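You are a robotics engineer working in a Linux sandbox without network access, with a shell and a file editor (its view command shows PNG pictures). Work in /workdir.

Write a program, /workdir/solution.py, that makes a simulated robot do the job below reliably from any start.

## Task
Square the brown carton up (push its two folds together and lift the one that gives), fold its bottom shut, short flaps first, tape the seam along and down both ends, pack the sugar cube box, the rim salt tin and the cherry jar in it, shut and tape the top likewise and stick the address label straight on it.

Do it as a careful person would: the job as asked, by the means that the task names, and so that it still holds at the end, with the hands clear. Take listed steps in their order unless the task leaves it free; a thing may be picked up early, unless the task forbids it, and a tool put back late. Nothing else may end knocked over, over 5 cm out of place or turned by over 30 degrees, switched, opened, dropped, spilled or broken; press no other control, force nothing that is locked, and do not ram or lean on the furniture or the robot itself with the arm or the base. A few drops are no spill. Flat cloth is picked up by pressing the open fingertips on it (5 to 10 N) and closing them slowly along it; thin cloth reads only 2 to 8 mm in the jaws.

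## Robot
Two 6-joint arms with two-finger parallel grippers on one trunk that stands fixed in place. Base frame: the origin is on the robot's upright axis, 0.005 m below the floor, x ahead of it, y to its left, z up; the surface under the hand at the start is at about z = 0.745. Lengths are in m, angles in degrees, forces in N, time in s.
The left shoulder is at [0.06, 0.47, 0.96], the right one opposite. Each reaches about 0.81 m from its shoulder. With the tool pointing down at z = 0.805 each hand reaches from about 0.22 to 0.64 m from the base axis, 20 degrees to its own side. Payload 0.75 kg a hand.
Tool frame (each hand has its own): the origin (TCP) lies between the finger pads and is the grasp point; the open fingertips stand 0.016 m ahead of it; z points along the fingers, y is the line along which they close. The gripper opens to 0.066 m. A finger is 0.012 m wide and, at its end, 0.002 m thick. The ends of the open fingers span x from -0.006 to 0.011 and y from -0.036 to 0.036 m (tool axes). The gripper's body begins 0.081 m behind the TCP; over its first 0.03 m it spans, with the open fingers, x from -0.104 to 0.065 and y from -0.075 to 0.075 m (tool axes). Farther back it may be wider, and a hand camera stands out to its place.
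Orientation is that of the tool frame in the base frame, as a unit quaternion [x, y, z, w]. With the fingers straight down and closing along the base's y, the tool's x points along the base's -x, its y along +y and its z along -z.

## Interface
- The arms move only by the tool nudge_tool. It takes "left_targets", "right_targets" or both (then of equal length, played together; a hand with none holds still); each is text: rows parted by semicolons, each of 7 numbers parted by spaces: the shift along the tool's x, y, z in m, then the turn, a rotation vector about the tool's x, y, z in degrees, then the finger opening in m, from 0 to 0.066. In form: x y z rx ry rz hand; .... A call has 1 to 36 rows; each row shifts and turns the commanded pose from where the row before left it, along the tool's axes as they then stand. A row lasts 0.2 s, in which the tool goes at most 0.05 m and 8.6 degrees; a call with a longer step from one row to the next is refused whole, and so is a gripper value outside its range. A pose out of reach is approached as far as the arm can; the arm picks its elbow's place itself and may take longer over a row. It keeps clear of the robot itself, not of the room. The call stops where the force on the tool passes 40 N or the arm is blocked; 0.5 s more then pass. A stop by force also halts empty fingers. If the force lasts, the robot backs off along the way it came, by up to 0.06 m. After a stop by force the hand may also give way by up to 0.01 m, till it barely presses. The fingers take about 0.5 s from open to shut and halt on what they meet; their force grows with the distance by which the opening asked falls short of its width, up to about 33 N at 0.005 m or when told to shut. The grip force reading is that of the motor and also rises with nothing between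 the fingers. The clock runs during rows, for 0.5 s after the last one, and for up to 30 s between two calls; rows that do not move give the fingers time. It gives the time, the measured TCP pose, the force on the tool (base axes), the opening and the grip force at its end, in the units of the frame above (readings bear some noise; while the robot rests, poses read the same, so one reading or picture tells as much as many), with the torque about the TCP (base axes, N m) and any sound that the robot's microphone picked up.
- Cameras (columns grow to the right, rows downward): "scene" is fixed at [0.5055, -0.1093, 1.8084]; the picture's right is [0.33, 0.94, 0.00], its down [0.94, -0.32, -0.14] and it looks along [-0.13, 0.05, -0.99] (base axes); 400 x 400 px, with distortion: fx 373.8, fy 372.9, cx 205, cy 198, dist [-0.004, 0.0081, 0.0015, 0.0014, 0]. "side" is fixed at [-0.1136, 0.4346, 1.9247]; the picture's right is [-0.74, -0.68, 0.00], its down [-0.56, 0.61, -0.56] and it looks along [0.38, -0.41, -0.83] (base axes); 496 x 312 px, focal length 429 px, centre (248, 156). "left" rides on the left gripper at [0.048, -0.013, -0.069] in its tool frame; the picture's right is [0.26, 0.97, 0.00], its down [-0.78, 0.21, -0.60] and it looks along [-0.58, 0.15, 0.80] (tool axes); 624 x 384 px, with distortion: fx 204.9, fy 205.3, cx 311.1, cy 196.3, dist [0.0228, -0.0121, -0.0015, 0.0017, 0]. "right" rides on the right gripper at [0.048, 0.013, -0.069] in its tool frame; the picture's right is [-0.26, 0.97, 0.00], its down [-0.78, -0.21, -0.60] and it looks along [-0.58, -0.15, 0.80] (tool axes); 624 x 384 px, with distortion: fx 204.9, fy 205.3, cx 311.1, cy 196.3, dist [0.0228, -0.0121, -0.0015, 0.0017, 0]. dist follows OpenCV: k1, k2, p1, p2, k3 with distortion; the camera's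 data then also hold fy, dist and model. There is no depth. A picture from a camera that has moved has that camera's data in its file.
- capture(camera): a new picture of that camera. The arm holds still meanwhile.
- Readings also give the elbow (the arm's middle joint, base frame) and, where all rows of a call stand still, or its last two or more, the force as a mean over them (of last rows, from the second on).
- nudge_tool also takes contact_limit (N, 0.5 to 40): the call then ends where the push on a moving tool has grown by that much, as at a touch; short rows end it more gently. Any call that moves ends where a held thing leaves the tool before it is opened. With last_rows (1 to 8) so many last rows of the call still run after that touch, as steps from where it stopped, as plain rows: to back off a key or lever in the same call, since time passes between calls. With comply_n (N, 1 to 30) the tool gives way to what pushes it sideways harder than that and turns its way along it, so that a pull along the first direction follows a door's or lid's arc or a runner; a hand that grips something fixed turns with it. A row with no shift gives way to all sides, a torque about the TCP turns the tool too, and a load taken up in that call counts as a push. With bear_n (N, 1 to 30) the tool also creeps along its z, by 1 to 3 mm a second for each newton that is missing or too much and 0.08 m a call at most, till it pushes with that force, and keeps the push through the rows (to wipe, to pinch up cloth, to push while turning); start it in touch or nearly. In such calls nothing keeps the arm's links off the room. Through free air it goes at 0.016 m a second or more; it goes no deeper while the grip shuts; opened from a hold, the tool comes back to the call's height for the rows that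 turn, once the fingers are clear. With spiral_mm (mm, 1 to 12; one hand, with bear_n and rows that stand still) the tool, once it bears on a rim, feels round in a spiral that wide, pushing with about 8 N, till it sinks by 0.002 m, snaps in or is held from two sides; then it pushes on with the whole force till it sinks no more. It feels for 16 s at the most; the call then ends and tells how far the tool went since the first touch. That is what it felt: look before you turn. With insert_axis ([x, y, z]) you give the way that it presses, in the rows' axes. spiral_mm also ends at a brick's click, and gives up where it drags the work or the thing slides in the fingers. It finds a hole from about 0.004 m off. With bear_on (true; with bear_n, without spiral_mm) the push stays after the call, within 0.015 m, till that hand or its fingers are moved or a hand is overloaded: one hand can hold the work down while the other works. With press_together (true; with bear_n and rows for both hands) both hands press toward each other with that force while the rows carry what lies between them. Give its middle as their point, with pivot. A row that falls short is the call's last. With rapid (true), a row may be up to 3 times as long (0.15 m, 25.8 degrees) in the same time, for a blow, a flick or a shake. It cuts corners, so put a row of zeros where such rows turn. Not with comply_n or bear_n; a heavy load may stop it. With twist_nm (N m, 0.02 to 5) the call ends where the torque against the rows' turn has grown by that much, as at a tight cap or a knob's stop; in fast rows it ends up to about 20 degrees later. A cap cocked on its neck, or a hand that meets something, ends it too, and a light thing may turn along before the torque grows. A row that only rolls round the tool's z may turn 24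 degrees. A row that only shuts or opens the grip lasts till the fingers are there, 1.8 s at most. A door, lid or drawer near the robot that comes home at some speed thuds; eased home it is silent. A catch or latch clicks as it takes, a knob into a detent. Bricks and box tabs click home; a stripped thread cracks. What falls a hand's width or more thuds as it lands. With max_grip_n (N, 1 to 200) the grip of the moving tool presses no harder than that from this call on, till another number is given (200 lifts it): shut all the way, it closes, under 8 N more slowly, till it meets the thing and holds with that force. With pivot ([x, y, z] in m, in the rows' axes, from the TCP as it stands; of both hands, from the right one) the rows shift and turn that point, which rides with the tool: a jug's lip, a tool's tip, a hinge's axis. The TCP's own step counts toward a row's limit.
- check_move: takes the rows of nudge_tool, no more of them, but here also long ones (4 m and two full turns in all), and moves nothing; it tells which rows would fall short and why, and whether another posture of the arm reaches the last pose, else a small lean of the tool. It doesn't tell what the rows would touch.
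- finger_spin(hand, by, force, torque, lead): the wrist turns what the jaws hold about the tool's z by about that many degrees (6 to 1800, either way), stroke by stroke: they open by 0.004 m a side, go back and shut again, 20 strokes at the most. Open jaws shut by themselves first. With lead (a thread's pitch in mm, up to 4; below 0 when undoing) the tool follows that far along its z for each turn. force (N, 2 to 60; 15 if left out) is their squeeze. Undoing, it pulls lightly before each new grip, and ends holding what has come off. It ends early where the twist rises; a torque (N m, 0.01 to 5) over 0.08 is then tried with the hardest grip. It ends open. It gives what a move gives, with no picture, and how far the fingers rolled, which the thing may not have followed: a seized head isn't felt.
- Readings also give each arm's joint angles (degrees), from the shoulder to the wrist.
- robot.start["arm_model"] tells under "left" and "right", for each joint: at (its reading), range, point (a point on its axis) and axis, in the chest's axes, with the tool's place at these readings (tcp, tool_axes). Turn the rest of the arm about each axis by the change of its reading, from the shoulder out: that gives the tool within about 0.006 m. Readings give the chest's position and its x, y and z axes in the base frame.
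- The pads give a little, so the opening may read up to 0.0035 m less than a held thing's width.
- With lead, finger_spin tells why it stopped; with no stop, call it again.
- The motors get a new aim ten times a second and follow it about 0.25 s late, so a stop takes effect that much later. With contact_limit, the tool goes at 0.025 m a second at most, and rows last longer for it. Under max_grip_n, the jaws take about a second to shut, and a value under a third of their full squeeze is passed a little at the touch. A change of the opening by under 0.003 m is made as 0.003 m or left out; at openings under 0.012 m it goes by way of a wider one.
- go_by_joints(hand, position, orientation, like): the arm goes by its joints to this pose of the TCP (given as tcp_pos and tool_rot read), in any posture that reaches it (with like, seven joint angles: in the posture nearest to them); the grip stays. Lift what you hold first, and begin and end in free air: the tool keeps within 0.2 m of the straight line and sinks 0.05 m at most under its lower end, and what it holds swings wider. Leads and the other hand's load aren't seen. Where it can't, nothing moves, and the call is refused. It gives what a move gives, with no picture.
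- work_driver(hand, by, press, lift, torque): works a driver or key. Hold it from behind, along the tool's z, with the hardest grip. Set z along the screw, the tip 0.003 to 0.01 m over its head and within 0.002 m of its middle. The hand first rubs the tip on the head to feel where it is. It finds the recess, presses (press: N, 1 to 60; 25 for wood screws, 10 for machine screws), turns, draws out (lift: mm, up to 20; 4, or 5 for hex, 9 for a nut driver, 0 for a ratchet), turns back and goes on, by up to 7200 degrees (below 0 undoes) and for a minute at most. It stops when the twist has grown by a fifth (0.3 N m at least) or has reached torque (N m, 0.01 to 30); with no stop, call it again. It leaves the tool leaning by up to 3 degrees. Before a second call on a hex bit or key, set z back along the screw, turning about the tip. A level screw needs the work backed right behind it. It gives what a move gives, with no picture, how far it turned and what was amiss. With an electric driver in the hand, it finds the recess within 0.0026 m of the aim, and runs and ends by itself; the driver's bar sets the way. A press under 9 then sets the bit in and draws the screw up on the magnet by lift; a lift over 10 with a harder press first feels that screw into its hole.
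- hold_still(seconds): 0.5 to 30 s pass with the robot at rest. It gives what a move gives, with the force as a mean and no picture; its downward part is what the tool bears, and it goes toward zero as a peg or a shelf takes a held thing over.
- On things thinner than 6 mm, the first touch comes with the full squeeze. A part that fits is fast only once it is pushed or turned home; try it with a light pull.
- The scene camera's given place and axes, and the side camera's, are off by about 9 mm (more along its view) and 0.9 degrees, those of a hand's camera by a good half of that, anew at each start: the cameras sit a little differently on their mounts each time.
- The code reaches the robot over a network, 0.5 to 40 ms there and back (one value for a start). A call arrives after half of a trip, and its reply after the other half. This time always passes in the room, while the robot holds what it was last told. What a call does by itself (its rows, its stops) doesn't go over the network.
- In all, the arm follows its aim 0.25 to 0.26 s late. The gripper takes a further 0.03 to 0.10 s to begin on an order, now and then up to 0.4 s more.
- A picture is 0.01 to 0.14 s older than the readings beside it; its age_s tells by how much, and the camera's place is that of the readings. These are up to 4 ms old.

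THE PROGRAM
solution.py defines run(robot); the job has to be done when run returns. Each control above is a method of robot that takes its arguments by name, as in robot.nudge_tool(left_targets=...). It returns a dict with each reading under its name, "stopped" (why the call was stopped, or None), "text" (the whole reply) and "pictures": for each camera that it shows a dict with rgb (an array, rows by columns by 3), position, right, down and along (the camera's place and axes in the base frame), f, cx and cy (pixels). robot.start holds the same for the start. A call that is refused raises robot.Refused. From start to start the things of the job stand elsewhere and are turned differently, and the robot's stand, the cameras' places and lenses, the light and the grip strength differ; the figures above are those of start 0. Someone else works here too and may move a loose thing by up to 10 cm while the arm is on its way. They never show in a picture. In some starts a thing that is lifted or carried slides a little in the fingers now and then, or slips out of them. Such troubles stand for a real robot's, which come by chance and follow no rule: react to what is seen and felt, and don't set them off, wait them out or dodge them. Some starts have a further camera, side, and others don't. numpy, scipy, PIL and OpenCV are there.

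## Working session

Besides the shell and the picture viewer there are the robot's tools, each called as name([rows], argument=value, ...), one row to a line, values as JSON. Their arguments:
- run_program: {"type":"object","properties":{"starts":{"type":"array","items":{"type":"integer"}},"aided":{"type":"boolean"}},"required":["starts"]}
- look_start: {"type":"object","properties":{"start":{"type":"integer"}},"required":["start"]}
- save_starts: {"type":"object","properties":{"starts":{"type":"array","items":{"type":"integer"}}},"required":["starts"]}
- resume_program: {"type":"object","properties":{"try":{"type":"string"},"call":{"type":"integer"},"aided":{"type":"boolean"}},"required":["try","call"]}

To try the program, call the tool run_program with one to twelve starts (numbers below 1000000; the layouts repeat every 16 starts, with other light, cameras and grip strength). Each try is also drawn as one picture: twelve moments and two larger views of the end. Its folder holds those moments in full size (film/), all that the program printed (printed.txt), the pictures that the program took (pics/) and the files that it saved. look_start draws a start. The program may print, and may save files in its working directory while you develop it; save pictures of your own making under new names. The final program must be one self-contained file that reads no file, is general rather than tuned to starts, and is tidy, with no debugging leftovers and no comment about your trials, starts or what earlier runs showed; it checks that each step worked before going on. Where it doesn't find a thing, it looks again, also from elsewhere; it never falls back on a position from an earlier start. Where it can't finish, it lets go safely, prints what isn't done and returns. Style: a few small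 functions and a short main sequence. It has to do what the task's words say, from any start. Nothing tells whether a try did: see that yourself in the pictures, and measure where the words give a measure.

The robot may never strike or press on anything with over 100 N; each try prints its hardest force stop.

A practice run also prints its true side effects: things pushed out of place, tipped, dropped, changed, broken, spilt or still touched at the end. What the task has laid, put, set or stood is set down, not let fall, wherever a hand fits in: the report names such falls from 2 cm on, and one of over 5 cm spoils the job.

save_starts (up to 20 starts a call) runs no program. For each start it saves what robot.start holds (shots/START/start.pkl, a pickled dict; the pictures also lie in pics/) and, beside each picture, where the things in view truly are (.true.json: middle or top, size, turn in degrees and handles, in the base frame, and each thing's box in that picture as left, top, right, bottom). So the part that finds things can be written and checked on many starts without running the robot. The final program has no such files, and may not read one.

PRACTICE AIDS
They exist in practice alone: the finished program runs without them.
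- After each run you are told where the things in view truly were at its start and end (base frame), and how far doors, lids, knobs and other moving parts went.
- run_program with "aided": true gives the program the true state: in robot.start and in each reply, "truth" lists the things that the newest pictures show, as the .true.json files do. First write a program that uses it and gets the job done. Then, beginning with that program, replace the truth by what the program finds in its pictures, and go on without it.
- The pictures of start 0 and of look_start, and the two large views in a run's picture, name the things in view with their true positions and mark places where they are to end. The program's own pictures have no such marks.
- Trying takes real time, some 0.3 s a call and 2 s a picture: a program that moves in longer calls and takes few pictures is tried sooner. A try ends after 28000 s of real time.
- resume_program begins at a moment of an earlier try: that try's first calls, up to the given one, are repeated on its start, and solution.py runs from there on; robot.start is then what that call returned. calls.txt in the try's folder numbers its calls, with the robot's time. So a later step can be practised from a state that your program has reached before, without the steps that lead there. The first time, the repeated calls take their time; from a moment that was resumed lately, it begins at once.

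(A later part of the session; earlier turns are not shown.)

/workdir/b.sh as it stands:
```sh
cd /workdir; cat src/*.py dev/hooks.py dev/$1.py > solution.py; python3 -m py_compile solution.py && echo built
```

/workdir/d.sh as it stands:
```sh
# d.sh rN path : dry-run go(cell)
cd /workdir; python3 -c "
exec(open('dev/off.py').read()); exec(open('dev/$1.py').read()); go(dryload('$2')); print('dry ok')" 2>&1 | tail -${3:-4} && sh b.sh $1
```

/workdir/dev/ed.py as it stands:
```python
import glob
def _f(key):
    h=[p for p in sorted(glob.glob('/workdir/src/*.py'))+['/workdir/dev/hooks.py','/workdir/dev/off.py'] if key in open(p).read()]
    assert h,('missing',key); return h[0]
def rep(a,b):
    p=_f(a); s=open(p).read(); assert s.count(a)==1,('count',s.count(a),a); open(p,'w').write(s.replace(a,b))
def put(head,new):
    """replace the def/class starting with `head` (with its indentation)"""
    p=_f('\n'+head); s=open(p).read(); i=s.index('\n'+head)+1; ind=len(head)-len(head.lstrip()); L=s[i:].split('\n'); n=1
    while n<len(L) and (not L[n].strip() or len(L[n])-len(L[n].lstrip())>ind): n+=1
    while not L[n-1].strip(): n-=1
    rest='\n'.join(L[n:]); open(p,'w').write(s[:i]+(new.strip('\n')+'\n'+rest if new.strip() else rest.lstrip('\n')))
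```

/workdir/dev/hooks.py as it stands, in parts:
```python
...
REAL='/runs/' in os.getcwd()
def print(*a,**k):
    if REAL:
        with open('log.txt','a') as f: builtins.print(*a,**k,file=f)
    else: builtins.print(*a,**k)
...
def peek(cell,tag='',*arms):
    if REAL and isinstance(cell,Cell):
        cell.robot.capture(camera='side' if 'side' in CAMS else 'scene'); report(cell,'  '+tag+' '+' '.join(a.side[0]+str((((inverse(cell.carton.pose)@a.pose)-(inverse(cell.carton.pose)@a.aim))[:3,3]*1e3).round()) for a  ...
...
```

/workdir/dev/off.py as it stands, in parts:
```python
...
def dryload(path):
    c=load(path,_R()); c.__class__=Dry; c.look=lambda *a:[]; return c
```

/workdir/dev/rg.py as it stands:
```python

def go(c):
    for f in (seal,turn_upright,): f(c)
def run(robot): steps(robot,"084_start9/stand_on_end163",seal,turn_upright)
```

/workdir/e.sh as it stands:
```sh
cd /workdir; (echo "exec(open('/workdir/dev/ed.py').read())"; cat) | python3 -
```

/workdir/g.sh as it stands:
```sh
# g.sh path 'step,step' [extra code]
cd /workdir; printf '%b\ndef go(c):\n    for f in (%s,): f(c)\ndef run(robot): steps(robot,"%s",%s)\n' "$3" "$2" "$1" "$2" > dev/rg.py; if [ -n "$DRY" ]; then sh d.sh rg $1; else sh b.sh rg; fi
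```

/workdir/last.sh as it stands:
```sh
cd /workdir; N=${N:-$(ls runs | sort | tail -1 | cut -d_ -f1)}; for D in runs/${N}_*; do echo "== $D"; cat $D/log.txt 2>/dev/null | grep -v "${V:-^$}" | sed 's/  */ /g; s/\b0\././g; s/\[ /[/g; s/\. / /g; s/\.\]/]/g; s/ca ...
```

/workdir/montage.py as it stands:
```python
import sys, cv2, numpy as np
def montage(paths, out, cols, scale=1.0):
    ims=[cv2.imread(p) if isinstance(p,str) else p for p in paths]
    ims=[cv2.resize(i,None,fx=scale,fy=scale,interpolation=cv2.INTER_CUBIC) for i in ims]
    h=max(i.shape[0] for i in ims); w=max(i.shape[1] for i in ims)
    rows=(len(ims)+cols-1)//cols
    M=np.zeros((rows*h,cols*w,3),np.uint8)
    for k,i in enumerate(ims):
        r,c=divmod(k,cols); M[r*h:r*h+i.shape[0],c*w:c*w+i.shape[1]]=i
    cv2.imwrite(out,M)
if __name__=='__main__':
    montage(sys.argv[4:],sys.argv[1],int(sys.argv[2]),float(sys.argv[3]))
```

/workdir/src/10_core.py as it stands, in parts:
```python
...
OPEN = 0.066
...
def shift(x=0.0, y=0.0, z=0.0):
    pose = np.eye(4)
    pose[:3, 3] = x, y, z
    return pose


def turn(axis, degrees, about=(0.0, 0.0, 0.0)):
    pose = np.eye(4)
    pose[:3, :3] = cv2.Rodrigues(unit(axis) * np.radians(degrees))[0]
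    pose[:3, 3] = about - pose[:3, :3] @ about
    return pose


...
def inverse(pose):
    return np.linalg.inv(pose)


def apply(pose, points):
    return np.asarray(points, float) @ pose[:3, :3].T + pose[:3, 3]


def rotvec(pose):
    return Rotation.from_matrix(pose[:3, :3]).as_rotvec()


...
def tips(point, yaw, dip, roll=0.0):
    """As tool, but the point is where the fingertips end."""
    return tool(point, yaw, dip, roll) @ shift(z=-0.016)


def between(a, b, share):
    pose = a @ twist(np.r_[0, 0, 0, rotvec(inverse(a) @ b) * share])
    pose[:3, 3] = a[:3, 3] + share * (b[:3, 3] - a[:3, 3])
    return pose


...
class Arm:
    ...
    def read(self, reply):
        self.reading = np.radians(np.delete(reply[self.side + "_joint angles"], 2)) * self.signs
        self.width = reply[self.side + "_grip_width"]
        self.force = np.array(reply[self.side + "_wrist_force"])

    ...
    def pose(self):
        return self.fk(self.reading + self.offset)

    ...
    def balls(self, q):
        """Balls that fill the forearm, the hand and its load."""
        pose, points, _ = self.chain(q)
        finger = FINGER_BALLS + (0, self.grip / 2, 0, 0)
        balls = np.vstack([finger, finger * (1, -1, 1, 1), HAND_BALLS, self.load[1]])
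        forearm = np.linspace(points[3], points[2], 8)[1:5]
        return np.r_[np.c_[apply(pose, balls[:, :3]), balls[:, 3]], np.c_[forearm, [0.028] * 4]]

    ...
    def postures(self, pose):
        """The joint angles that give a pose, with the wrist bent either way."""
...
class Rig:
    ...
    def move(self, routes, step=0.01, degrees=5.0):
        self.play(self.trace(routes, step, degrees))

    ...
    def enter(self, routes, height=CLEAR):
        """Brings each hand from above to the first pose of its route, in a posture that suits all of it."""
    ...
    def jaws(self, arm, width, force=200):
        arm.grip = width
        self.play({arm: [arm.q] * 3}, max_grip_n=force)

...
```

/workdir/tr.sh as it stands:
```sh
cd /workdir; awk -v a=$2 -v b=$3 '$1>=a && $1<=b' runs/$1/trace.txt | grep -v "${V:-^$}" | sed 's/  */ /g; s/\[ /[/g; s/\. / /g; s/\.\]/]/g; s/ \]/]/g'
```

View /workdir/runs/089_start9/film.png

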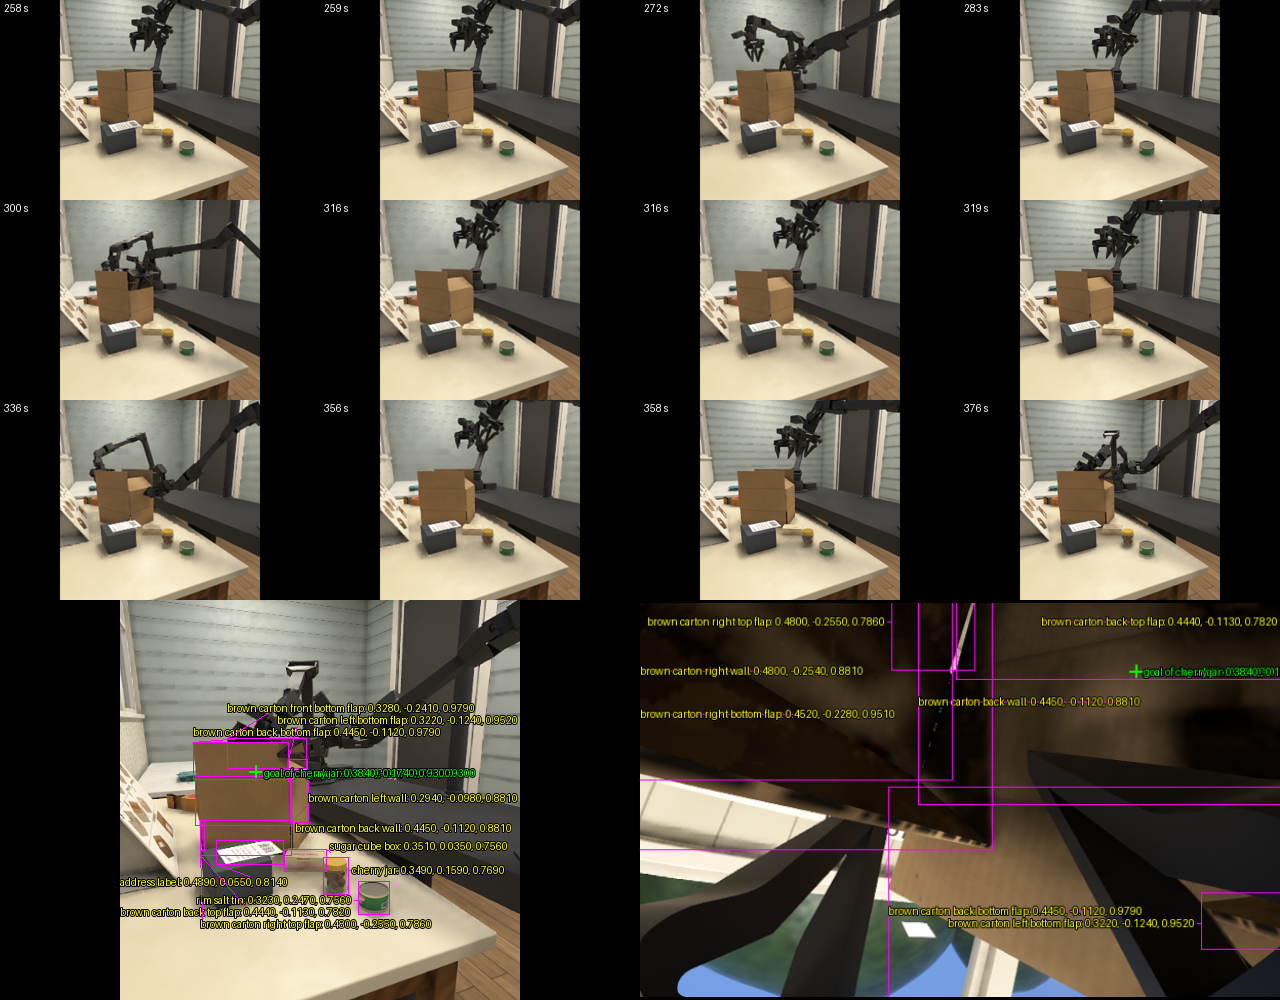

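```bash
cd /workdir && cut -c1-220 old/dev/e18.py old/dev/e19.py; cat runs/035_start4/printed.txt runs/035_start4/log.txt runs/036_start4/printed.txt runs/036_start4/log.txt 2>/dev/null | sed 's/dq \[[^]]*\]//; s/  */ /g; s/res [0-9.]*//' | cut -c1-130
```

```text
def run(robot):
    rig=Rig(Spy(robot)); L,R=rig.left,rig.right
    K=rig.expect=load(rig,'034_start4/short')['K']
    def where(*arms):
        show(rig,*arms); return carton_true(rig)
    R.grip=.066; L.grip=.066
    rig.enter({L:[tool([.36,.0,1.17],-90,-20)],R:[tool([.36,-.2,1.1],0,90)]},1.1); ims=[]
    for yaw,P in ((0,turn(X,-90)),(90,turn(Z,90)@turn(X,-90))):
        rig.move({R:[tool([.36,-.2,1.1],yaw,90)]})
        if 'DRY' not in globals(): ims.append(rectify(look(rig,L),R.pose@P,(-.13,.1),(-.03,.2),.0004))
    if ims: cv2.imwrite('hand.png',np.hstack(ims))
    w=lambda z:K@shift(.016,-.062,.0515-.012+z)@turn(X,-8)@tips([0,0,0],0,70,90)
    p=lambda a,x=-.085:K@shift(x,.087,.056)@turn(X,a)@tips([0,0,.06],0,0)
    L.grip=.05
    rig.enter({L:[p(0,-.16),p(0),p(70)]}); rig.enter({R:[w(.11),w(0)]},1.1)
    for z in (.03,.015,0,-.008): rig.move({R:[w(z)]},step=.008); where(R)
    save(rig,'wedge',K=K)
    rig.move({L:[p(0)]},step=.01); rig.jaws({L:0}); where(L)
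    for a in (20,45,70): rig.move({L:[p(a-10),p(a)]},step=.008,degrees=4); where(L)
    rig.move({R:[w(.12)]},step=.01); where(R); save(rig,'one',K=K)
def run(robot):
    rig=Rig(Spy(robot)); L,R=rig.left,rig.right
    K0=rig.expect=load(rig,'035_start4/one',179)['K']
    def where(*arms):
        show(rig,*arms); return carton_true(rig)
    K=where(); R.grip=.03
    r=lambda a,**k:K@tips(flap_point(Y,a,np.interp(a,[40,70],[.07,.06]),np.interp(a,[70,80],[-.08,.03]),**k),90,np.interp(a,[0,60,80,90],[35,60,60,80]))
    rig.enter({R:[r(0,gap=.03),r(90)]},1.1)
    for aa in ((0,10,20,30),(40,50,60,70),(80,90)): rig.move({R:[r(a,gap=.002) for a in aa]},step=.01); where(R)
    rig.jaws({L:.02}); rig.move({L:[L.aim@shift(z=-.07)]}); K=where(L); L.grip=.066
    l=lambda a,**k:K@tips(flap_point(-Y,a,.064,-.035,**k),-50,40)@shift(0,-.034,0)
    rig.enter({L:[l(30,gap=.03),l(90)]},1.1)
    rig.move({L:[l(a,gap=.003) for a in range(30,91,10)]},step=.01); where(L)
    rig.move({L:[l(90,gap=-.005)]},step=.008); where(L)
    rig.rise(R); K=where(L); save(rig,'shut',K=K)
    G=place(.472,-.561,.742,12); T=G@tips([-.030,-.019,.012],0,53); R.grip=.04
    hold=inverse(G@NOSE)@T
    rig.enter({R:[shift(z=.08)@T,T]}); rig.move({R:[T]}); rig.jaws({R:0}); R.load=(.26,apply(inverse(hold),[-.12,.05,0]))
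    rig.move({R:[shift(z=.06)@T]},step=.008); show(rig,R); gun_in_hand(rig,hold)
    rig.move({R:[shift(z=.30)@T]}); save(rig,'gun',K=K,hold=hold)
REFUSED go_by_joints it found no way there; nothing moved
#16 r at [ 0.356 -0.247 0.968] err [ 0. 0.4 -1. ] F [1. 2. 8.] w 0.0655
 K [ 0.373 -0.187 0.884] yaw -25.2 tilt 0.0 th 87.5  BB=0 FB=0 LB=70 RB=71 FT=0 LT=0 RT=0
#19 r at [ 0.357 -0.247 0.954] err [0.7 0.3 0.6] F [2. 2. 9.] w 0.0651
 K [ 0.371 -0.186 0.884] yaw -25.2 tilt 0.0 th 87.7  BB=0 FB=-1 LB=78 RB=81 FT=0 LT=0 RT=0
#22 r at [ 0.358 -0.247 0.943] err [1.3 0.4 4.6] F [ 4. 4. 18.] w 0.0651
 K [ 0.369 -0.185 0.884] yaw -25.3 tilt 0.0 th 87.8  BB=0 FB=-1 LB=86 RB=90 FT=0 LT=0 RT=0
#25 r at [ 0.357 -0.248 0.931] err [ 0.5 -0.1 0.3] F [3. 3. 9.] w 0.0655
 K [ 0.368 -0.186 0.884] yaw -25.3 tilt 0.0 th 87.9  BB=0 FB=-3 LB=94 RB=100 BT=0 FT=1 RT=0
SAVED wedge at call 27
#29 l at [ 0.32 -0.069 0.997] err [-0.3 -4.1 -5.9] F [-3. 14. 4.] w 0.0026
 K [ 0.368 -0.186 0.884] yaw -25.3 tilt 0.0 th 87.9  BB=0 FB=-3 LB=94 RB=100 BT=0 FT=1 RT=0
#32 l at [ 0.312 -0.086 0.996] err [ 1.4 -1.4 -3. ] F [-1. 18. 4.] w 0.0030
 K [ 0.368 -0.187 0.885] yaw -25.2 tilt 0.5 th 87.7  BB=15 FB=-1 LB=94 RB=101 BT=0 FT=1 RT=0
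#35 l at [ 0.303 -0.105 0.984] err [ 2. -0.5 -0.3] F [ 0. 17. 6.] w 0.0033
 K [ 0.367 -0.189 0.884] yaw -25.2 tilt 0.3 th 87.7  BB=39 FB=-1 LB=94 RB=101 FT=2 LT=0 RT=0
#38 l at [ 0.296 -0.12 0.961] err [ 0.9 -1.8 0. ] F [ 1. 10. 6.] w 0.0030
 K [ 0.367 -0.189 0.884] yaw -25.0 tilt 0.0 th 87.8  BB=66 FB=-1 LB=94 RB=101 FT=2 LT=0 RT=0
#41 r at [ 0.356 -0.247 1.06 ] err [-0.5 1.1 1.9] F [ 1. -1. -9.] w 0.0655
 K [ 0.366 -0.189 0.884] yaw -25.2 tilt 0.1 th 88.0  BB=66 FB=-1 LB=87 RB=89 BT=0 FT=3 LT=0
SAVED one at call 43
 K [ 0.365 -0.191 0.884] yaw -25.2 tilt 0.0 th 88.2  BB=66 FB=1 LB=87 RB=89 BT=0 FT=5 LT=0
#185 r at [ 0.407 -0.255 0.967] err [ 8.4 -18.1 9.2] F [-14. -27. 11.] w 0.0285
 K [ 0.399 -0.159 0.884] yaw -8.4 tilt 0.0 th 88.4  BB=66 FB=17 LB=87 RB=89 BT=4 FT=0 LT=0
#189 l at [ 0.232 -0.09 0.961] err [ 0.3 -2.4 -0.6] F [ 0. -15. -4.] w 0.0211
 K [ 0.361 -0.107 0.884] yaw 16.8 tilt 0.0 th 88.0  BB=53 FB=5 LB=86 RB=88 BT=1 FT=0 LT=0
#195 l at [ 0.297 -0.121 0.99 ] err [ 4.6 -2.8 34.8] F [-4. 4. 23.] w 0.0662
 K [ 0.373 -0.13 0.883] yaw 11.7 tilt 0.1 th 88.3  BB=52 FB=9 LB=86 RB=88 BT=-8 FT=4 LT=0
#198 l at [ 0.299 -0.121 0.984] err [ 5.8 -2.8 36.8] F [-3. -3. 27.] w 0.0662
 K [ 0.373 -0.129 0.883] yaw 10.0 tilt 0.1 th 88.8  BB=57 FB=9 LB=87 RB=88 BT=-8 FT=4 LT=0
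#201 l at [ 0.299 -0.121 0.984] err [ 5.7 -3.1 36.9] F [-2. -0. 25.] w 0.0662
 K [ 0.373 -0.129 0.883] yaw 9.8 tilt 0.2 th 88.9  BB=57 FB=5 LB=87 RB=88 BT=-9 FT=4 LT=0
SAVED shut at call 203
#209 r at [ 0.439 -0.589 0.828] err [ 0.1 -1.4 -0.3] F [ 0. 1. -13.] w 0.0218
 gun mid err [1. 0. 0.] in-plane -0.4 out -1.1 [-0.34, 0.27, -0.25]
SAVED gun at call 211
0.137 0.01 [(-10, [92, -92]), (10, [59, -59]), (30, [34, -34]), (50, [39, -39]), (70, [60, -60]), (90, [87, -87]), (110, []), (130
0.137 0.07 [(-10, [80, -80]), (10, [46, -46]), (30, [30]), (50, [44, -44]), (70, [67, -67]), (90, []), (110, []), (130, []), (150,
0 0.07 [(-10, [-94]), (10, [-42]), (30, [12]), (50, [34, -34]), (70, [57, -57]), (90, [77, -77]), (110, [95, -95]), (130, []), (15
-0.137 0.07 [(-10, [95, -95]), (10, [66, -66]), (30, [36, -36]), (50, [23]), (70, [48, -48]), (90, [68, -68]), (110, [82, -82]), (
-0.137 0 [(-10, []), (10, [77, -77]), (30, [39, -39]), (50, [8]), (70, [38, -38]), (90, [59, -59]), (110, [75, -75]), (130, [88, -
```

View /workdir/tmp/v.png

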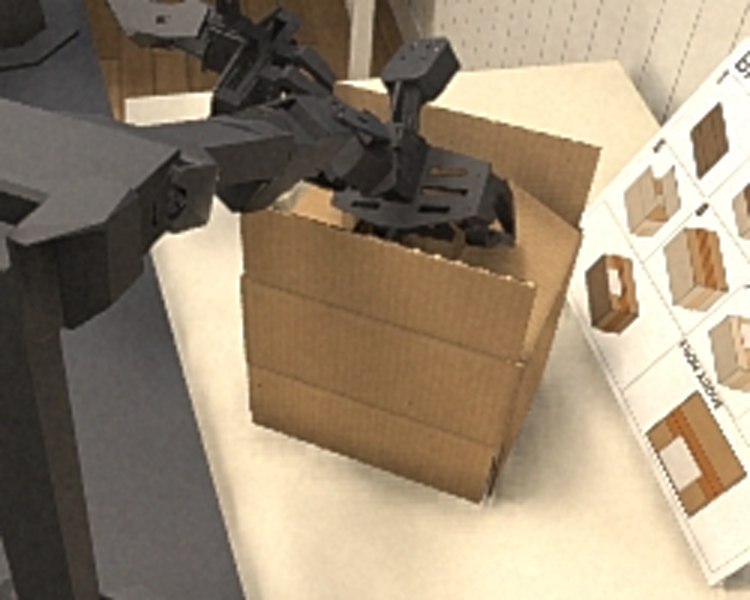

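```bash
cd /workdir && cut -c1-220 old/dev/e20.py | head -16; cat runs/037_start4/printed.txt runs/037_start4/log.txt 2>/dev/null | sed 's/dq \[[^]]*\]//; s/  */ /g; s/res [0-9.]*//' | cut -c1-110 | head -24; cat > tmp/q.py <<'E'
exec(open('dev/off.py').read())
c=dryload('089_start9/placed0'); F=c.carton.frame; r=c.right; r.grip=OPEN
for x,y,z,t in ((0.075, 0.01, 0.1, 30),(.066,.018,.078,32),(0.056, 0.026, 0.048, 35)):
    P=F @ shift(x, y, z) @ turn(X, t) @ tips([0, 0, 0], 0, 62, -90) @ shift(y=0.034)
    q=r.postures(P); b=r.balls(q[0]); b[:,:3]=apply(inverse(F),b[:,:3]); print(np.degrees(q).round()); print((b[[0,4,8,12,11,15,*range(16,30),31,32]]*1e3).round().astype(int).tolist())
E
python3 tmp/q.py
```

```text
def run(robot):
    rig=Rig(Spy(robot)); L,R=rig.left,rig.right
    x=load(rig,'037_start4/shut'); K=rig.expect=x['K']
    G=place(.472,-.561,.742,12); T=G@tips([-.030,-.019,.012],0,58,180); R.grip=.04
    hold=inverse(G@NOSE)@T
    rig.enter({R:[shift(z=.08)@T,T]}); rig.move({R:[T]}); show(rig,R); rig.jaws({R:0}); R.load=(.26,apply(inverse(hold),[-.12,.05,0]))
    rig.move({R:[shift(z=.06)@T]},step=.008); show(rig,R); gun_in_hand(rig,hold)
    rig.move({R:[shift(z=.30)@T]})
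    def where():
        show(rig,R); return carton_true(rig,('side','scene','left'))
    g=lambda x,z,phi: K@gunpose([x,0,z],180,phi)@hold
    q=R.entry([g(.18,.12,95),g(.14,.01,95),g(.137,.07,90),g(0,.07,80),g(-.137,.07,50),g(-.137,0,40)])
    print(np.degrees([R.q,q]))
    rig.swing({R:q},4); rig.move({R:[g(.16,.008,95)]},step=.015); gun_in_hand(rig,hold); save(rig,'ready',K=K,hold=hold)
    for p in ([(.133,.008,95)],[(.133,.04,95)],[(.133,.058,95),(.131,.065,93),(.124,.067,90),(.11,.066,90)],[(.06,.066,88)]):
        rig.move({R:[g(*a) for a in p]},step=.005,degrees=3); where()
 K [ 0.365 -0.191 0.884] yaw -25.2 tilt 0.0 th 88.2  BB=66 FB=1 LB=87 RB=89 BT=0 FT=5 LT=0
#185 r at [ 0.267 -0.215 1.012] err [ 1. -1. -2.7] F [ -8. -12. -3.] w 0.0296
 K [ 0.369 -0.189 0.884] yaw -24.7 tilt 0.0 th 88.3  BB=66 FB=30 LB=87 RB=89 BT=1 FT=1 LT=0
#188 r at [ 0.279 -0.188 0.981] err [1.8 2.9 3.6] F [ 3. 1. 14.] w 0.0296
 K [ 0.368 -0.189 0.884] yaw -24.6 tilt 0.2 th 88.4  BB=66 FB=69 LB=89 RB=89 BT=1 FT=1 LT=0
#191 r at [ 0.381 -0.225 0.962] err [-0.2 3.9 4.6] F [-10. -6. 2.] w 0.0289
 K [ 0.375 -0.19 0.884] yaw -24.3 tilt 0.0 th 92.1  BB=67 FB=87 LB=89 RB=89 BT=1 FT=0 LT=0
#195 l at [ 0.23 -0.089 0.954] err [-1.3 -1.6 -7.5] F [ 1. -18. -8.] w 0.0200
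 K [ 0.372 -0.193 0.884] yaw -22.7 tilt 0.0 th 92.1  BB=38 FB=88 LB=89 RB=89 BT=0 FT=2 LT=0
#201 l at [ 0.315 -0.159 0.968] err [ 2.1 -0.5 13. ] F [-2. 9. 4.] w 0.0659
 K [ 0.372 -0.194 0.884] yaw -22.4 tilt 0.0 th 91.3  BB=80 FB=89 LB=89 RB=89 FT=2 LT=0 RT=0
#204 l at [ 0.313 -0.16 0.96 ] err [ 0.6 -1.5 12.6] F [ 2. -3. 10.] w 0.0659
 K [ 0.372 -0.194 0.884] yaw -22.4 tilt 0.0 th 91.3  BB=88 FB=89 LB=89 RB=89 FT=2 LT=0 RT=0
#207 l at [ 0.313 -0.16 0.96 ] err [ 0.6 -1.7 12.9] F [ 1. -3. 9.] w 0.0659
 K [ 0.372 -0.194 0.884] yaw -22.4 tilt 0.0 th 91.3  BB=88 FB=88 LB=89 RB=89 BT=0 FT=2 LT=0
SAVED shut at call 209
#215 r at [ 0.44 -0.589 0.829] err [ 0.4 -1.5 1. ] F [ -1. -0. -14.] w 0.0218
 gun mid err [ 0. -1. -1.] in-plane -0.8 out -1.1 [-0.38, 0.24, -0.26]
SAVED gun at call 217
[[  49.    4.  110.  -42.   43.   32.]
 [  49.    4.  110.  138.  -43. -148.]]
[[13, 30, 76, 2], [13, 21, 71, 2], [75, 13, 104, 2], [75, 5, 99, 2], [54, -9, 167, 14], [54, -39, 150, 14], [48, -34, 197, 15], [22, -27, 184, 15], [-31, -13, 160, 15], [-58, -6, 148, 15], [48, -52, 187, 15], [22, -45, 174, 15], [-31, -30, 150, 15], [-58, -23, 138, 15], [10, -76, 141, 15], [-13, -70, 130, 15], [-17, 33, 230, 30], [-21, -40, 196, 33], [-40, -58, 227, 33], [-56, -77, 251, 35], [-57, -116, 269, 28], [-59, -155, 287, 28]]
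[[  51.    7.  112.  -48.   39.   40.]
 [  51.    7.  112.  132.  -39. -140.]]
[[4, 38, 55, 2], [4, 30, 49, 2], [66, 21, 83, 2], [66, 13, 77, 2], [45, -4, 145, 14], [45, -32, 127, 14], [39, -30, 173, 15], [13, -22, 161, 15], [-40, -7, 137, 15], [-67, 0, 125, 15], [39, -47, 162, 15], [13, -39, 150, 15], [-40, -24, 127, 15], [-67, -17, 115, 15], [1, -69, 116, 15], [-22, -63, 106, 15], [-26, 36, 209, 30], [-30, -35, 173, 33], [-49, -54, 203, 33], [-65, -75, 226, 35], [-65, -112, 247, 28], [-66, -149, 268, 28]]
[[  52.   10.  115.  -58.   35.   54.]
 [  52.   10.  115.  122.  -35. -126.]]
[[-6, 48, 26, 2], [-6, 39, 20, 2], [56, 29, 53, 2], [56, 21, 47, 2], [35, 1, 113, 14], [35, -27, 94, 14], [29, -26, 140, 15], [3, -18, 129, 15], [-50, -2, 106, 15], [-77, 6, 94, 15], [29, -43, 129, 15], [3, -35, 117, 15], [-50, -19, 94, 15], [-77, -11, 83, 15], [-9, -63, 81, 15], [-32, -56, 71, 15], [-36, 37, 180, 30], [-40, -32, 140, 33], [-59, -52, 169, 33], [-75, -74, 191, 35], [-74, -109, 216, 28], [-74, -144, 241, 28]]
```

View /workdir/runs/035_start4/hand.png

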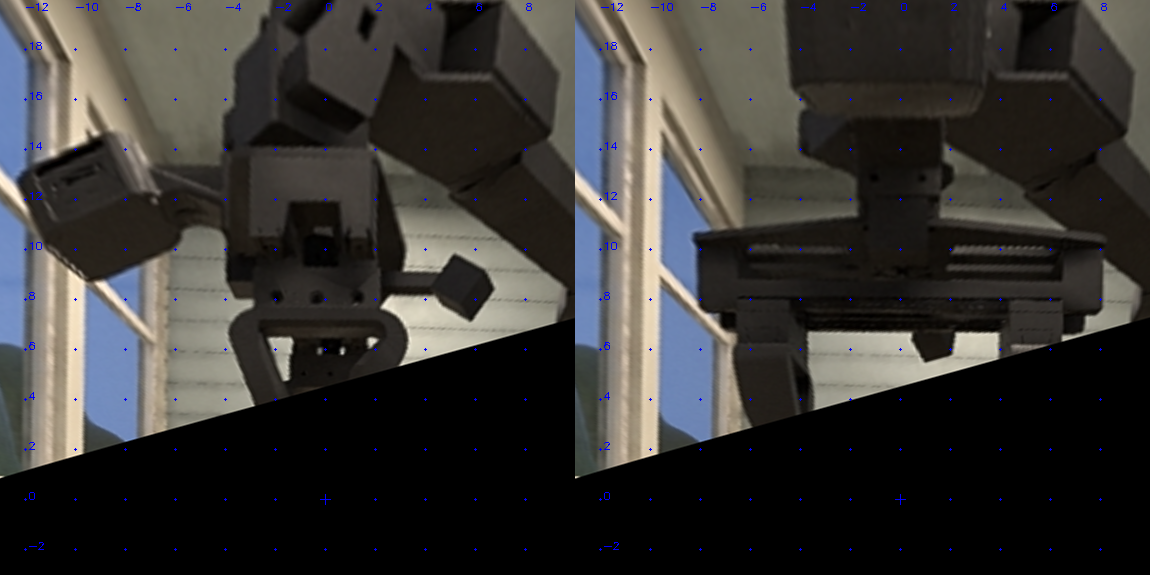

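```bash
cd /workdir && cat >> dev/hooks.py <<'E'
def probe(cell,tag,a):
    if not REAL: return False
    I=inverse(cell.carton.pose); e=I[:3,:3]@(a.pose-a.aim)[:3,3]
    peek(cell,'%s F%s rot%s'%(tag,(I[:3,:3]@a.force).round(),np.degrees(rotvec(I@a.pose@inverse(I@a.aim))).round()),a); return np.linalg.norm(e)>.012
E
cat > tmp/x.txt <<'E'
def t(cell):
    frame=cell.carton.frame; left,right=cell.arms; left.grip=.05; height = frame[2, 3] + 0.19
    pinch = [frame @ shift(x, 0.087, 0.056) @ tips([0, 0, 0.06], 0, 12) for x in (-.17,-.09)]
    cell.enter({left: pinch}, height - 0.09); cell.move({left: pinch[1:2]}); cell.jaws(left, 0)
    for n,(dip,dx) in enumerate(((62,0),(48,.004))):
        W=lambda z: frame @ shift(np.interp(z,(.055,.1),(.056,.075))+dx, np.interp(z,(.055,.1),(.026,.02)), z) @ turn(X, np.interp(z,(.055,.1),(35,32))) @ tips([0, 0, 0], 0, dip, -90) @ shift(y=0.034)
        if n==0: cell.enter({right:[W(.2),W(.048)]},height)
        cell.move({right:[W(.2),W(.12)]})
        for z in (.11,.1,.09,.08,.07,.06,.048):
            cell.move({right:[W(z)]})
            if probe(cell,'d%d z%.3f'%(dip,z),right): break
        cell.move({right:[W(.1),W(.2)]})
E
DRY=1 sh g.sh 089_start9/placed0 't' "$(cat tmp/x.txt)"
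```

```text
dry ok
built
```

resume_program(try="089_start9", call=223, aided=true)

```text
start 9: the program ran to its end; ended at 395 s after 30 calls; force stops 0; side effects: gift carton back bottom is still touched; picture: runs/090_start9/film.png
truly, at the start (base frame, m): brown carton middle [0.25, -0.17, 0.741], turned -92.0 degrees; sugar cube box middle [0.351, 0.035, 0.756], turned -36.0 degrees; brown carton inside top [0.201, -0.169, 0.828], turned -92.0 degrees; rim salt tin middle [0.323, 0.247, 0.756], turned 69.0 degrees; cherry jar middle [0.349, 0.159, 0.769], turned 45.0 degrees; address label middle [0.489, 0.055, 0.814], turned -91.0 degrees; label feeder middle [0.515, 0.055, 0.777], turned -91.0 degrees; brown carton left top flap middle [0.346, -0.138, 0.748], turned to 0.0 degrees (shut 90.0, open 0.0); brown carton left wall middle [0.251, -0.135, 0.748], turned to 2.0 degrees (shut 90.0, open 0.0); brown carton front top flap middle [0.349, -0.173, 0.741], turned to 0.0 degrees (shut 90.0, open 0.0); brown carton left bottom flap middle [0.156, -0.133, 0.748], turned to 0.0 degrees (shut 90.0, open 0.0); brown carton back top flap middle [0.344, -0.343, 0.751], turned to 0.0 degrees (shut 90.0, open 0.0); brown carton back wall middle [0.245, -0.34, 0.751], turned to 178.0 degrees (shut 90.0, open 0.0); brown carton front bottom flap middle [0.151, -0.168, 0.741], turned to 0.0 degrees (shut 90.0, open 0.0); brown carton back bottom flap middle [0.147, -0.337, 0.751], turned to 0.0 degrees (shut 90.0, open 0.0)
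truly, at the end (base frame, m): brown carton middle [0.32, -0.245, 0.881], turned -40.0 degrees; sugar cube box middle [0.351, 0.035, 0.756], turned -36.0 degrees; brown carton inside top [0.376, -0.179, 0.93], turned -40.0 degrees; rim salt tin middle [0.323, 0.247, 0.756], turned 69.0 degrees; cherry jar middle [0.349, 0.159, 0.769], turned 45.0 degrees; address label middle [0.489, 0.055, 0.814], turned -91.0 degrees; brown carton left bottom flap middle [0.312, -0.126, 0.957], turned to 54.9 degrees (shut 90.0, open 0.0); brown carton back bottom flap middle [0.438, -0.117, 0.979], turned to 0.1 degrees (shut 90.0, open 0.0); brown carton right bottom flap middle [0.444, -0.234, 0.952], turned to 63.0 degrees (shut 90.0, open 0.0); brown carton left wall middle [0.286, -0.102, 0.881], turned to 87.5 degrees (shut 90.0, open 0.0); brown carton front bottom flap middle [0.32, -0.246, 0.979], turned to -1.4 degrees (shut 90.0, open 0.0); brown carton back wall middle [0.438, -0.117, 0.881], turned to 92.5 degrees (shut 90.0, open 0.0); brown carton right wall middle [0.472, -0.26, 0.881], turned to 87.5 degrees (shut 90.0, open 0.0); brown carton left top flap middle [0.286, -0.102, 0.786], turned to 0.0 degrees (shut 90.0, open 0.0); brown carton back top flap middle [0.438, -0.118, 0.782], turned to 0.8 degrees (shut 90.0, open 0.0); label feeder middle [0.515, 0.055, 0.777], turned -91.0 degrees
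truly, parts that move: brown carton left top flap turns from 90 (shut) to 0 (open) degrees: 0 at the start, 0 to 0 on the way, 0 at the end; brown carton left wall turns from 90 (shut) to 0 (open) degrees: 2 at the start, 2 to 87.7 on the way, 87.5 at the end; brown carton front top flap turns from 90 (shut) to 0 (open) degrees: 0 at the start, -0.2 to 0.7 on the way, -0.1 at the end; brown carton left bottom flap turns from 90 (shut) to 0 (open) degrees: 0 at the start, 0 to 105.8 on the way, 54.9 at the end; brown carton back top flap turns from 90 (shut) to 0 (open) degrees: 0 at the start, -0.1 to 1.2 on the way, 0.8 at the end; brown carton back wall turns from 90 (shut) to 0 (open) degrees: 178 at the start, 92.3 to 178 on the way, 92.5 at the end; brown carton front bottom flap turns from 90 (shut) to 0 (open) degrees: 0 at the start, -1.5 to 0 on the way, -1.4 at the end; brown carton back bottom flap turns from 90 (shut) to 0 (open) degrees: 0 at the start, -1.5 to 0.2 on the way, 0.1 at the end
```

```bash
cd /workdir && sh last.sh | sed 's/yaw.*fl//'
```

```text
== runs/090_start9
#234 d62 z0.110 F[-1 1 7] rot[-  ] r[-2 2 -7] err [- -4 ]  54 57 -1 0 | 0 0 ? 0
#236 d62 z0.100 F[-1 1 6] rot[-  ] r[-3 2 -6] err [- -4 ]  54 57 -1 0 | ? 0 0 0
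#238 d62 z0.090 F[  9] rot[- - ] r[1 1 -3] err [- -4 ]  54 61 -1 0 | ? 0 0 0
#240 d62 z0.080 F[5 -2 15] rot[ -1 ] r[7 1 5] err [- -3 ]  57 62 -1 0 | ? 0 0 0
#242 d62 z0.070 F[10 -5 21] rot[1 -2 -] r[14 1 12] err [- -2 ]  61 63 -1 0 | ? 0 0 1
#246 d48 z0.110 F[1 -2 7] rot[- - ] r[- 2 -3] err [ -3 ]  56 63 -1 0 | 0 0 ? 1
#248 d48 z0.100 F[3 -1 10] rot[- -1 -] r[4 1 ] err [-1 -4 ]  62 63 -1 0 | ? 0 0 1
#250 d48 z0.090 F[7 -2 10] rot[-1 -1 -] r[11 -1 -] err [-3 -5 ]  72 63 -1 0 | ? 0 0 1
#252 d48 z0.080 F[10 -2 9] rot[-1 -1 -1] r[15 -3 -1] err [-4 -6 ]  80 63 -1 0 | ? 0 0 1
SAVED t253 @ 253 t 395 real 137
```

```bash
cd /workdir && sh e.sh <<'E'
rep('''    wedge = [frame @ shift(x, y, z) @ turn(X, tilt) @ tips([0, 0, 0], 0, 62, -90) @ shift(y=0.034)
             for x, y, z, tilt in ((0.08, 0.01, 0.2, 20), (0.075, 0.01, 0.1, 30), (0.056, 0.026, 0.055, 35), (0.056, 0.026, 0.048, 35))]
''','''    wedge = [frame @ shift(0.065, y, z) @ turn(X, 30) @ tips([0, 0, 0], 0, 51, -90) @ shift(y=0.019)
             for y, z in ((0.027, 0.19), (0.027, 0.047), (0.013, 0.097), (0.013, 0.19))]
''')
rep("left.grip, right.grip = 0.05, OPEN\n    rig.enter({left: pinch}","left.grip, right.grip = 0.05, 0.036\n    rig.enter({left: pinch}")
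rep('''    rig.move({right: wedge})
    peek(rig, "wedge", right)
    rig.move({left: pinch[1:7]}, step=0.008, degrees=4)
    peek(rig, "roll", left)
    rig.move({right: [frame @ shift(0, -0.03, 0.06) @ inverse(frame) @ right.aim, wedge[0]]})
    rig.move({left: pinch[7:]}, step=0.008, degrees=4)
''','''    rig.move({right: [between(*wedge[:2], 0.85)]})
    peek(rig, "wedge", right)
    rig.move({right: wedge[1:2]})
    peek(rig, "wedge", right)
    rig.move({left: pinch[1:6]}, step=0.008, degrees=4)
    peek(rig, "roll", left)
    rig.move({right: wedge[2:]})
    peek(rig, "out", left)
    rig.move({left: pinch[6:]}, step=0.008, degrees=4)
''')
E
DRY=1 sh g.sh 089_start9/placed0 'shut_and_tape,turn_upright' | cut -c1-100
```

```text
run_tape 0s [(0.384 -0.179 -39) 118 50] ; work_on_the_carton 8s [(0.360 -0.230 -72)] joint=12; slide
built
```

resume_program(try="089_start9", call=223, aided=true)

```text
start 9: the program ran to its end; ended at 665 s after 147 calls; force stops 0; side effects: none; picture: runs/091_start9/film.png
truly, at the start (base frame, m): brown carton middle [0.25, -0.17, 0.741], turned -92.0 degrees; sugar cube box middle [0.351, 0.035, 0.756], turned -36.0 degrees; brown carton inside top [0.201, -0.169, 0.828], turned -92.0 degrees; rim salt tin middle [0.323, 0.247, 0.756], turned 69.0 degrees; cherry jar middle [0.349, 0.159, 0.769], turned 45.0 degrees; address label middle [0.489, 0.055, 0.814], turned -91.0 degrees; label feeder middle [0.515, 0.055, 0.777], turned -91.0 degrees; brown carton left top flap middle [0.346, -0.138, 0.748], turned to 0.0 degrees (shut 90.0, open 0.0); brown carton left wall middle [0.251, -0.135, 0.748], turned to 2.0 degrees (shut 90.0, open 0.0); brown carton front top flap middle [0.349, -0.173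, 0.741], turned to 0.0 degrees (shut 90.0, open 0.0); brown carton left bottom flap middle [0.156, -0.133, 0.748], turned to 0.0 degrees (shut 90.0, open 0.0); brown carton back top flap middle [0.344, -0.343, 0.751], turned to 0.0 degrees (shut 90.0, open 0.0); brown carton back wall middle [0.245, -0.34, 0.751], turned to 178.0 degrees (shut 90.0, open 0.0); brown carton front bottom flap middle [0.151, -0.168, 0.741], turned to 0.0 degrees (shut 90.0, open 0.0); brown carton back bottom flap middle [0.147, -0.337, 0.751], turned to 0.0 degrees (shut 90.0, open 0.0)
truly, at the end (base frame, m): brown carton middle [0.482, -0.227, 0.786], turned -72.0 degrees; sugar cube box middle [0.351, 0.035, 0.756], turned -36.0 degrees; rim salt tin middle [0.323, 0.247, 0.756], turned 69.0 degrees; cherry jar middle [0.349, 0.159, 0.769], turned 45.0 degrees; address label middle [0.489, 0.055, 0.814], turned -91.0 degrees; brown carton back top flap middle [0.402, -0.253, 0.967], turned to 0.9 degrees (shut 90.0, open 0.0); brown carton left top flap middle [0.43, -0.116, 0.914], turned to 0.0 degrees (shut 90.0, open 0.0); brown carton back wall middle [0.347, -0.27, 0.886], turned to 90.2 degrees (shut 90.0, open 0.0); brown carton left wall middle [0.378, -0.132, 0.836], turned to 89.8 degrees (shut 90.0, open 0.0); brown carton right top flap middle [0.504, -0.348, 0.914], turned to -0.0 degrees (shut 90.0, open 0.0); brown carton back bottom flap middle [0.328, -0.276, 0.8], turned to 51.6 degrees (shut 90.0, open 0.0); brown carton right wall middle [0.452, -0.365, 0.836], turned to 89.8 degrees (shut 90.0, open 0.0); brown carton front top flap middle [0.536, -0.21, 0.867], turned to 0.8 degrees (shut 90.0, open 0.0); brown carton right bottom flap middle [0.409, -0.333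, 0.793], turned to 87.5 degrees (shut 90.0, open 0.0); label feeder middle [0.515, 0.055, 0.777], turned -91.0 degrees; brown carton front bottom flap middle [0.411, -0.25, 0.741], turned to 54.8 degrees (shut 90.0, open 0.0)
truly, parts that move: brown carton left top flap turns from 90 (shut) to 0 (open) degrees: 0 at the start, 0 to 0 on the way, 0 at the end; brown carton left wall turns from 90 (shut) to 0 (open) degrees: 2 at the start, 2 to 92.1 on the way, 89.8 at the end; brown carton front top flap turns from 90 (shut) to 0 (open) degrees: 0 at the start, -1.4 to 2 on the way, 0.8 at the end; brown carton left bottom flap turns from 90 (shut) to 0 (open) degrees: 0 at the start, 0 to 96.3 on the way, 87.7 at the end; brown carton back top flap turns from 90 (shut) to 0 (open) degrees: 0 at the start, 0 to 2 on the way, 0.9 at the end; brown carton back wall turns from 90 (shut) to 0 (open) degrees: 178 at the start, 87.9 to 178 on the way, 90.2 at the end; brown carton front bottom flap turns from 90 (shut) to 0 (open) degrees: 0 at the start, -1.5 to 90.3 on the way, 54.8 at the end; brown carton back bottom flap turns from 90 (shut) to 0 (open) degrees: 0 at the start, -1.5 to 90.3 on the way, 51.6 at the end
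```

```bash
cd /workdir && sh last.sh | sed 's/roll [-0-9]* tilt/t/; s/ | [-0-9? ]*$//'
```

```text
== runs/091_start9
#229 pinch .0026 l[1 - -2] err [-1 -3 ] yaw .3 t .0 th 87 fl 54 57 -1 0
#234 wedge r[-1 1 -2] err [1 -3 ] yaw .4 t .0 th 88 fl 74 81 -1 0
#236 wedge r[-1 2 -1] err [ -3 ] yaw .2 t .0 th 88 fl 95 100 -1 0
#238 roll l[1 4 ] err [1 -3 ] yaw .4 t .0 th 88 fl 96 101 -1 36
#240 out l[1 1 1] err [1 -5 1] yaw .9 t .1 th 88 fl 82 88 -1 35
#247 front l[2 3 ] r[-2 5 4] err [9  ] yaw 1.4 t .0 th 92 fl 89 89 87 67
#263 LOC (.394 -.181 -37) moved (.010 .004 2) skew -3 hits [114] err [-1 -6 ] yaw .6 t .0 th 92 fl 89 89 90 90
SAVED shut0 @ 263 t 424 real 88
 spot gun .95 (.421 -.632 -12) [2 ] -1
 plan run_tape 0s room 4 [(.394 -.181 -37) 118 0]
#282 far l[ -2 3] r[2 2 -] err [-1 -6 ] yaw .6 t .0 th 92 fl 90 90 90 90
#291 near l[- -2 1] r[ 2 -2] err [30 39 ] yaw -15.3 t -.0 th 91 fl 90 90 86 90
#297 cut err [27 32 ] yaw -12.9 t .0 th 90 fl 87 87 52 56
#316 LOC (.437 -.171 -49) moved (.028 .034 -12) skew -1 hits [145] err [-1 -3 ] yaw -.3 t .0 th 90 fl 87 87 52 52
SAVED shut_and_tape316 @ 316 t 566 real 288
 plan work_on_the_carton 3s room 15 [(.380 -.255 -72)]
 plan slide 0s room 15 [(.437 -.171 -49) (.380 -.255 -72) 15]
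#329 gap .0000 roll 0 th 90 l[-125 2 28] f19 r[134 -29 23 134 37 23] f28 lag 5
#331 carried roll 0 th 90 l[-126 3 27] f22 r[133 -34 24 133 32 24] f17 lag 5
#341 LOC (.385 -.253 -72) moved (-.000 .005 -0) skew -0 hits [150] err [ -4 ] yaw .3 t -.0 th 90 fl 87 87 52 51
 plan roll_over 0s room 12 [(.385 -.253 -72) (.385 -.253 -72) [0 -.027] 180 .02]
#355 gap -.0010 roll 0 th 90 l[-126 2 -28] f30 r[126 -28 -31 126 38 -31] f24 lag 6
#358 carried roll 168 th 90 l[-126 -1 -18] f26 r[125 -39 -17 125 25 -3] f15 lag 9
#368 LOC (.434 -.252 -73) moved (.013 .048 -1) skew -6 hits [62, 60] err [-9 -17 40] yaw .3 t -.0 th 90 fl 87 87 54 51
SAVED turn_upright368 @ 368 t 665 real 401
```

```bash
cd /workdir && sh tr.sh 091_start9 270 300 | cut -c1-170; ls runs/091_start9/pics | grep side | grep png | head -12 | tr '\n' ' '; cat dev/sv.py
```

```text
270 take_gun r[378 -642 767] e[3 -0 -3.1] f[-6 3 8] w44.8
271 jaws r[379 -642 767] e[4.5 0 -3.2] f[-7 4 7] w21.8
272 take_gun r[378 -640 856] e[3.2 1.6 -4.1] f[3 0 -12] w21.8
273 rise r[368 -633 1159] e[2.8 1.3 -1.1] f[8 2 -10] w21.8
275 swing r[575 -314 1178] e[1.4 1.5 0] f[-20 -3 -15] w21.8
276 enter r[574 -314 1178] e[1.1 1.5 -0.1] f[-19 -2 -16] w21.8
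277 run_tape r[599 -332 1031] e[2.8 0.8 -9.9] f[33 0 2] w21.8
278 bear l[323 -135 953] e[-1.3 -1.9 2.8] f[-4 4 16] w65.9 r[598 -332 1032] e[2.1 0.8 -9.1] f[34 -1 1] w21.8
279 bear l[323 -135 953] e[-1.2 -1.8 2.8] f[1 -4 24] w65.9 r[598 -332 1032] e[2.5 0.8 -9] f[33 0 1] w21.8
281 run_tape r[444 -216 1125] e[2.4 0.4 -0] f[15 7 5] w21.8
283 bear l[323 -135 953] e[-1 -1.7 2.8] f[1 -4 17] w65.9
284 bear l[324 -135 954] e[-0.7 -2.1 3.3] f[-1 0 7] w65.9
285 run_tape l[404 -101 961] e[-2.1 -3 12.5] f[2 -3 11] w0.0
286 bear l[404 -100 953] e[-1.6 -2.6 4.2] f[1 -5 15] w0.0
287 bear l[404 -100 952] e[-1.7 -2.3 3] f[0 0 26] w0.0
290 run_tape r[166 -5 991] e[1.4 1.5 -2.1] f[-2 1 2] w21.8
293 run_tape r[191 -24 1170] e[0.7 0.9 -3.2] f[0 -16 -15] w21.8
294 bear l[404 -100 950] e[-1.8 -1.9 1.2] f[-2 3 16] w0.0
295 bear l[404 -100 951] e[-2.2 -2.5 2.4] f[5 -8 4] w0.0
296 run_tape l[407 -97 998] e[1.5 1.3 -0.8] f[-2 2 -8] w0.0
298 rise l[404 -92 1159] e[1.2 2 -1.1] f[6 -7 -2] w0.0
299 rise r[191 -25 1170] e[0.7 0.5 -3.4] f[0 -17 -15] w21.8
277_side.png 282_side.png 284_side.png 287_side.png 289_side.png 296_side.png 335_side.png 345_side.png 351_side.png 386_side.png 388_side.png 414_side.png # sv.py RUN n [scale] [x0 y0 x1 y1]: last n side pictures (or list a,b,c)
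import sys,glob,cv2; sys.path.insert(0,'/workdir')
from montage import montage
d=glob.glob('/workdir/runs/%s*'%sys.argv[1])[0]; fs=sorted(glob.glob(d+'/pics/*_side.png'),key=lambda f:int(f.split('/')[-1].split('_')[0])) or sorted(glob.glob(d+'/pics/*_scene.png'))
a=sys.argv[2]; fs=[fs[int(i)] for i in a.split(',') if i] if ',' in a else fs[-int(a):]
s=float(sys.argv[3]) if len(sys.argv)>3 else 2; b=list(map(int,sys.argv[4:8])) or [170,50,370,230]
montage([cv2.imread(f)[b[1]:b[3],b[0]:b[2]] for f in fs],'/workdir/tmp/v.png',min(len(fs),3),s)
```

```bash
cd /workdir && python3 dev/sv.py 091_start9 6,7,8 2 140 20 360 220; grep -l "rip\|snap" runs/*/printed.txt runs/*/log.txt 2>/dev/null | tr '\n' ' '; ls -t old/dev/e*.py | head -8 | tr '\n' ' '
```

```text
runs/003_start2/printed.txt runs/004_start2/printed.txt runs/016_start4/printed.txt runs/029_start4/printed.txt runs/071_start9/printed.txt runs/072_start9/printed.txt runs/078_start9/printed.txt runs/042_start4/log.txt runs/043_start4/log.txt runs/044_start4/log.txt runs/045_start4/log.txt runs/046_start4/log.txt runs/047_start4/log.txt runs/048_start4/log.txt runs/049_start4/log.txt runs/052_start4/log.txt runs/076_start9/log.txt runs/077_start9/log.txt old/dev/e33.py old/dev/e32.py old/dev/e31.py old/dev/e30.py old/dev/e29.py old/dev/e28.py old/dev/e25.py old/dev/e27.py 
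```

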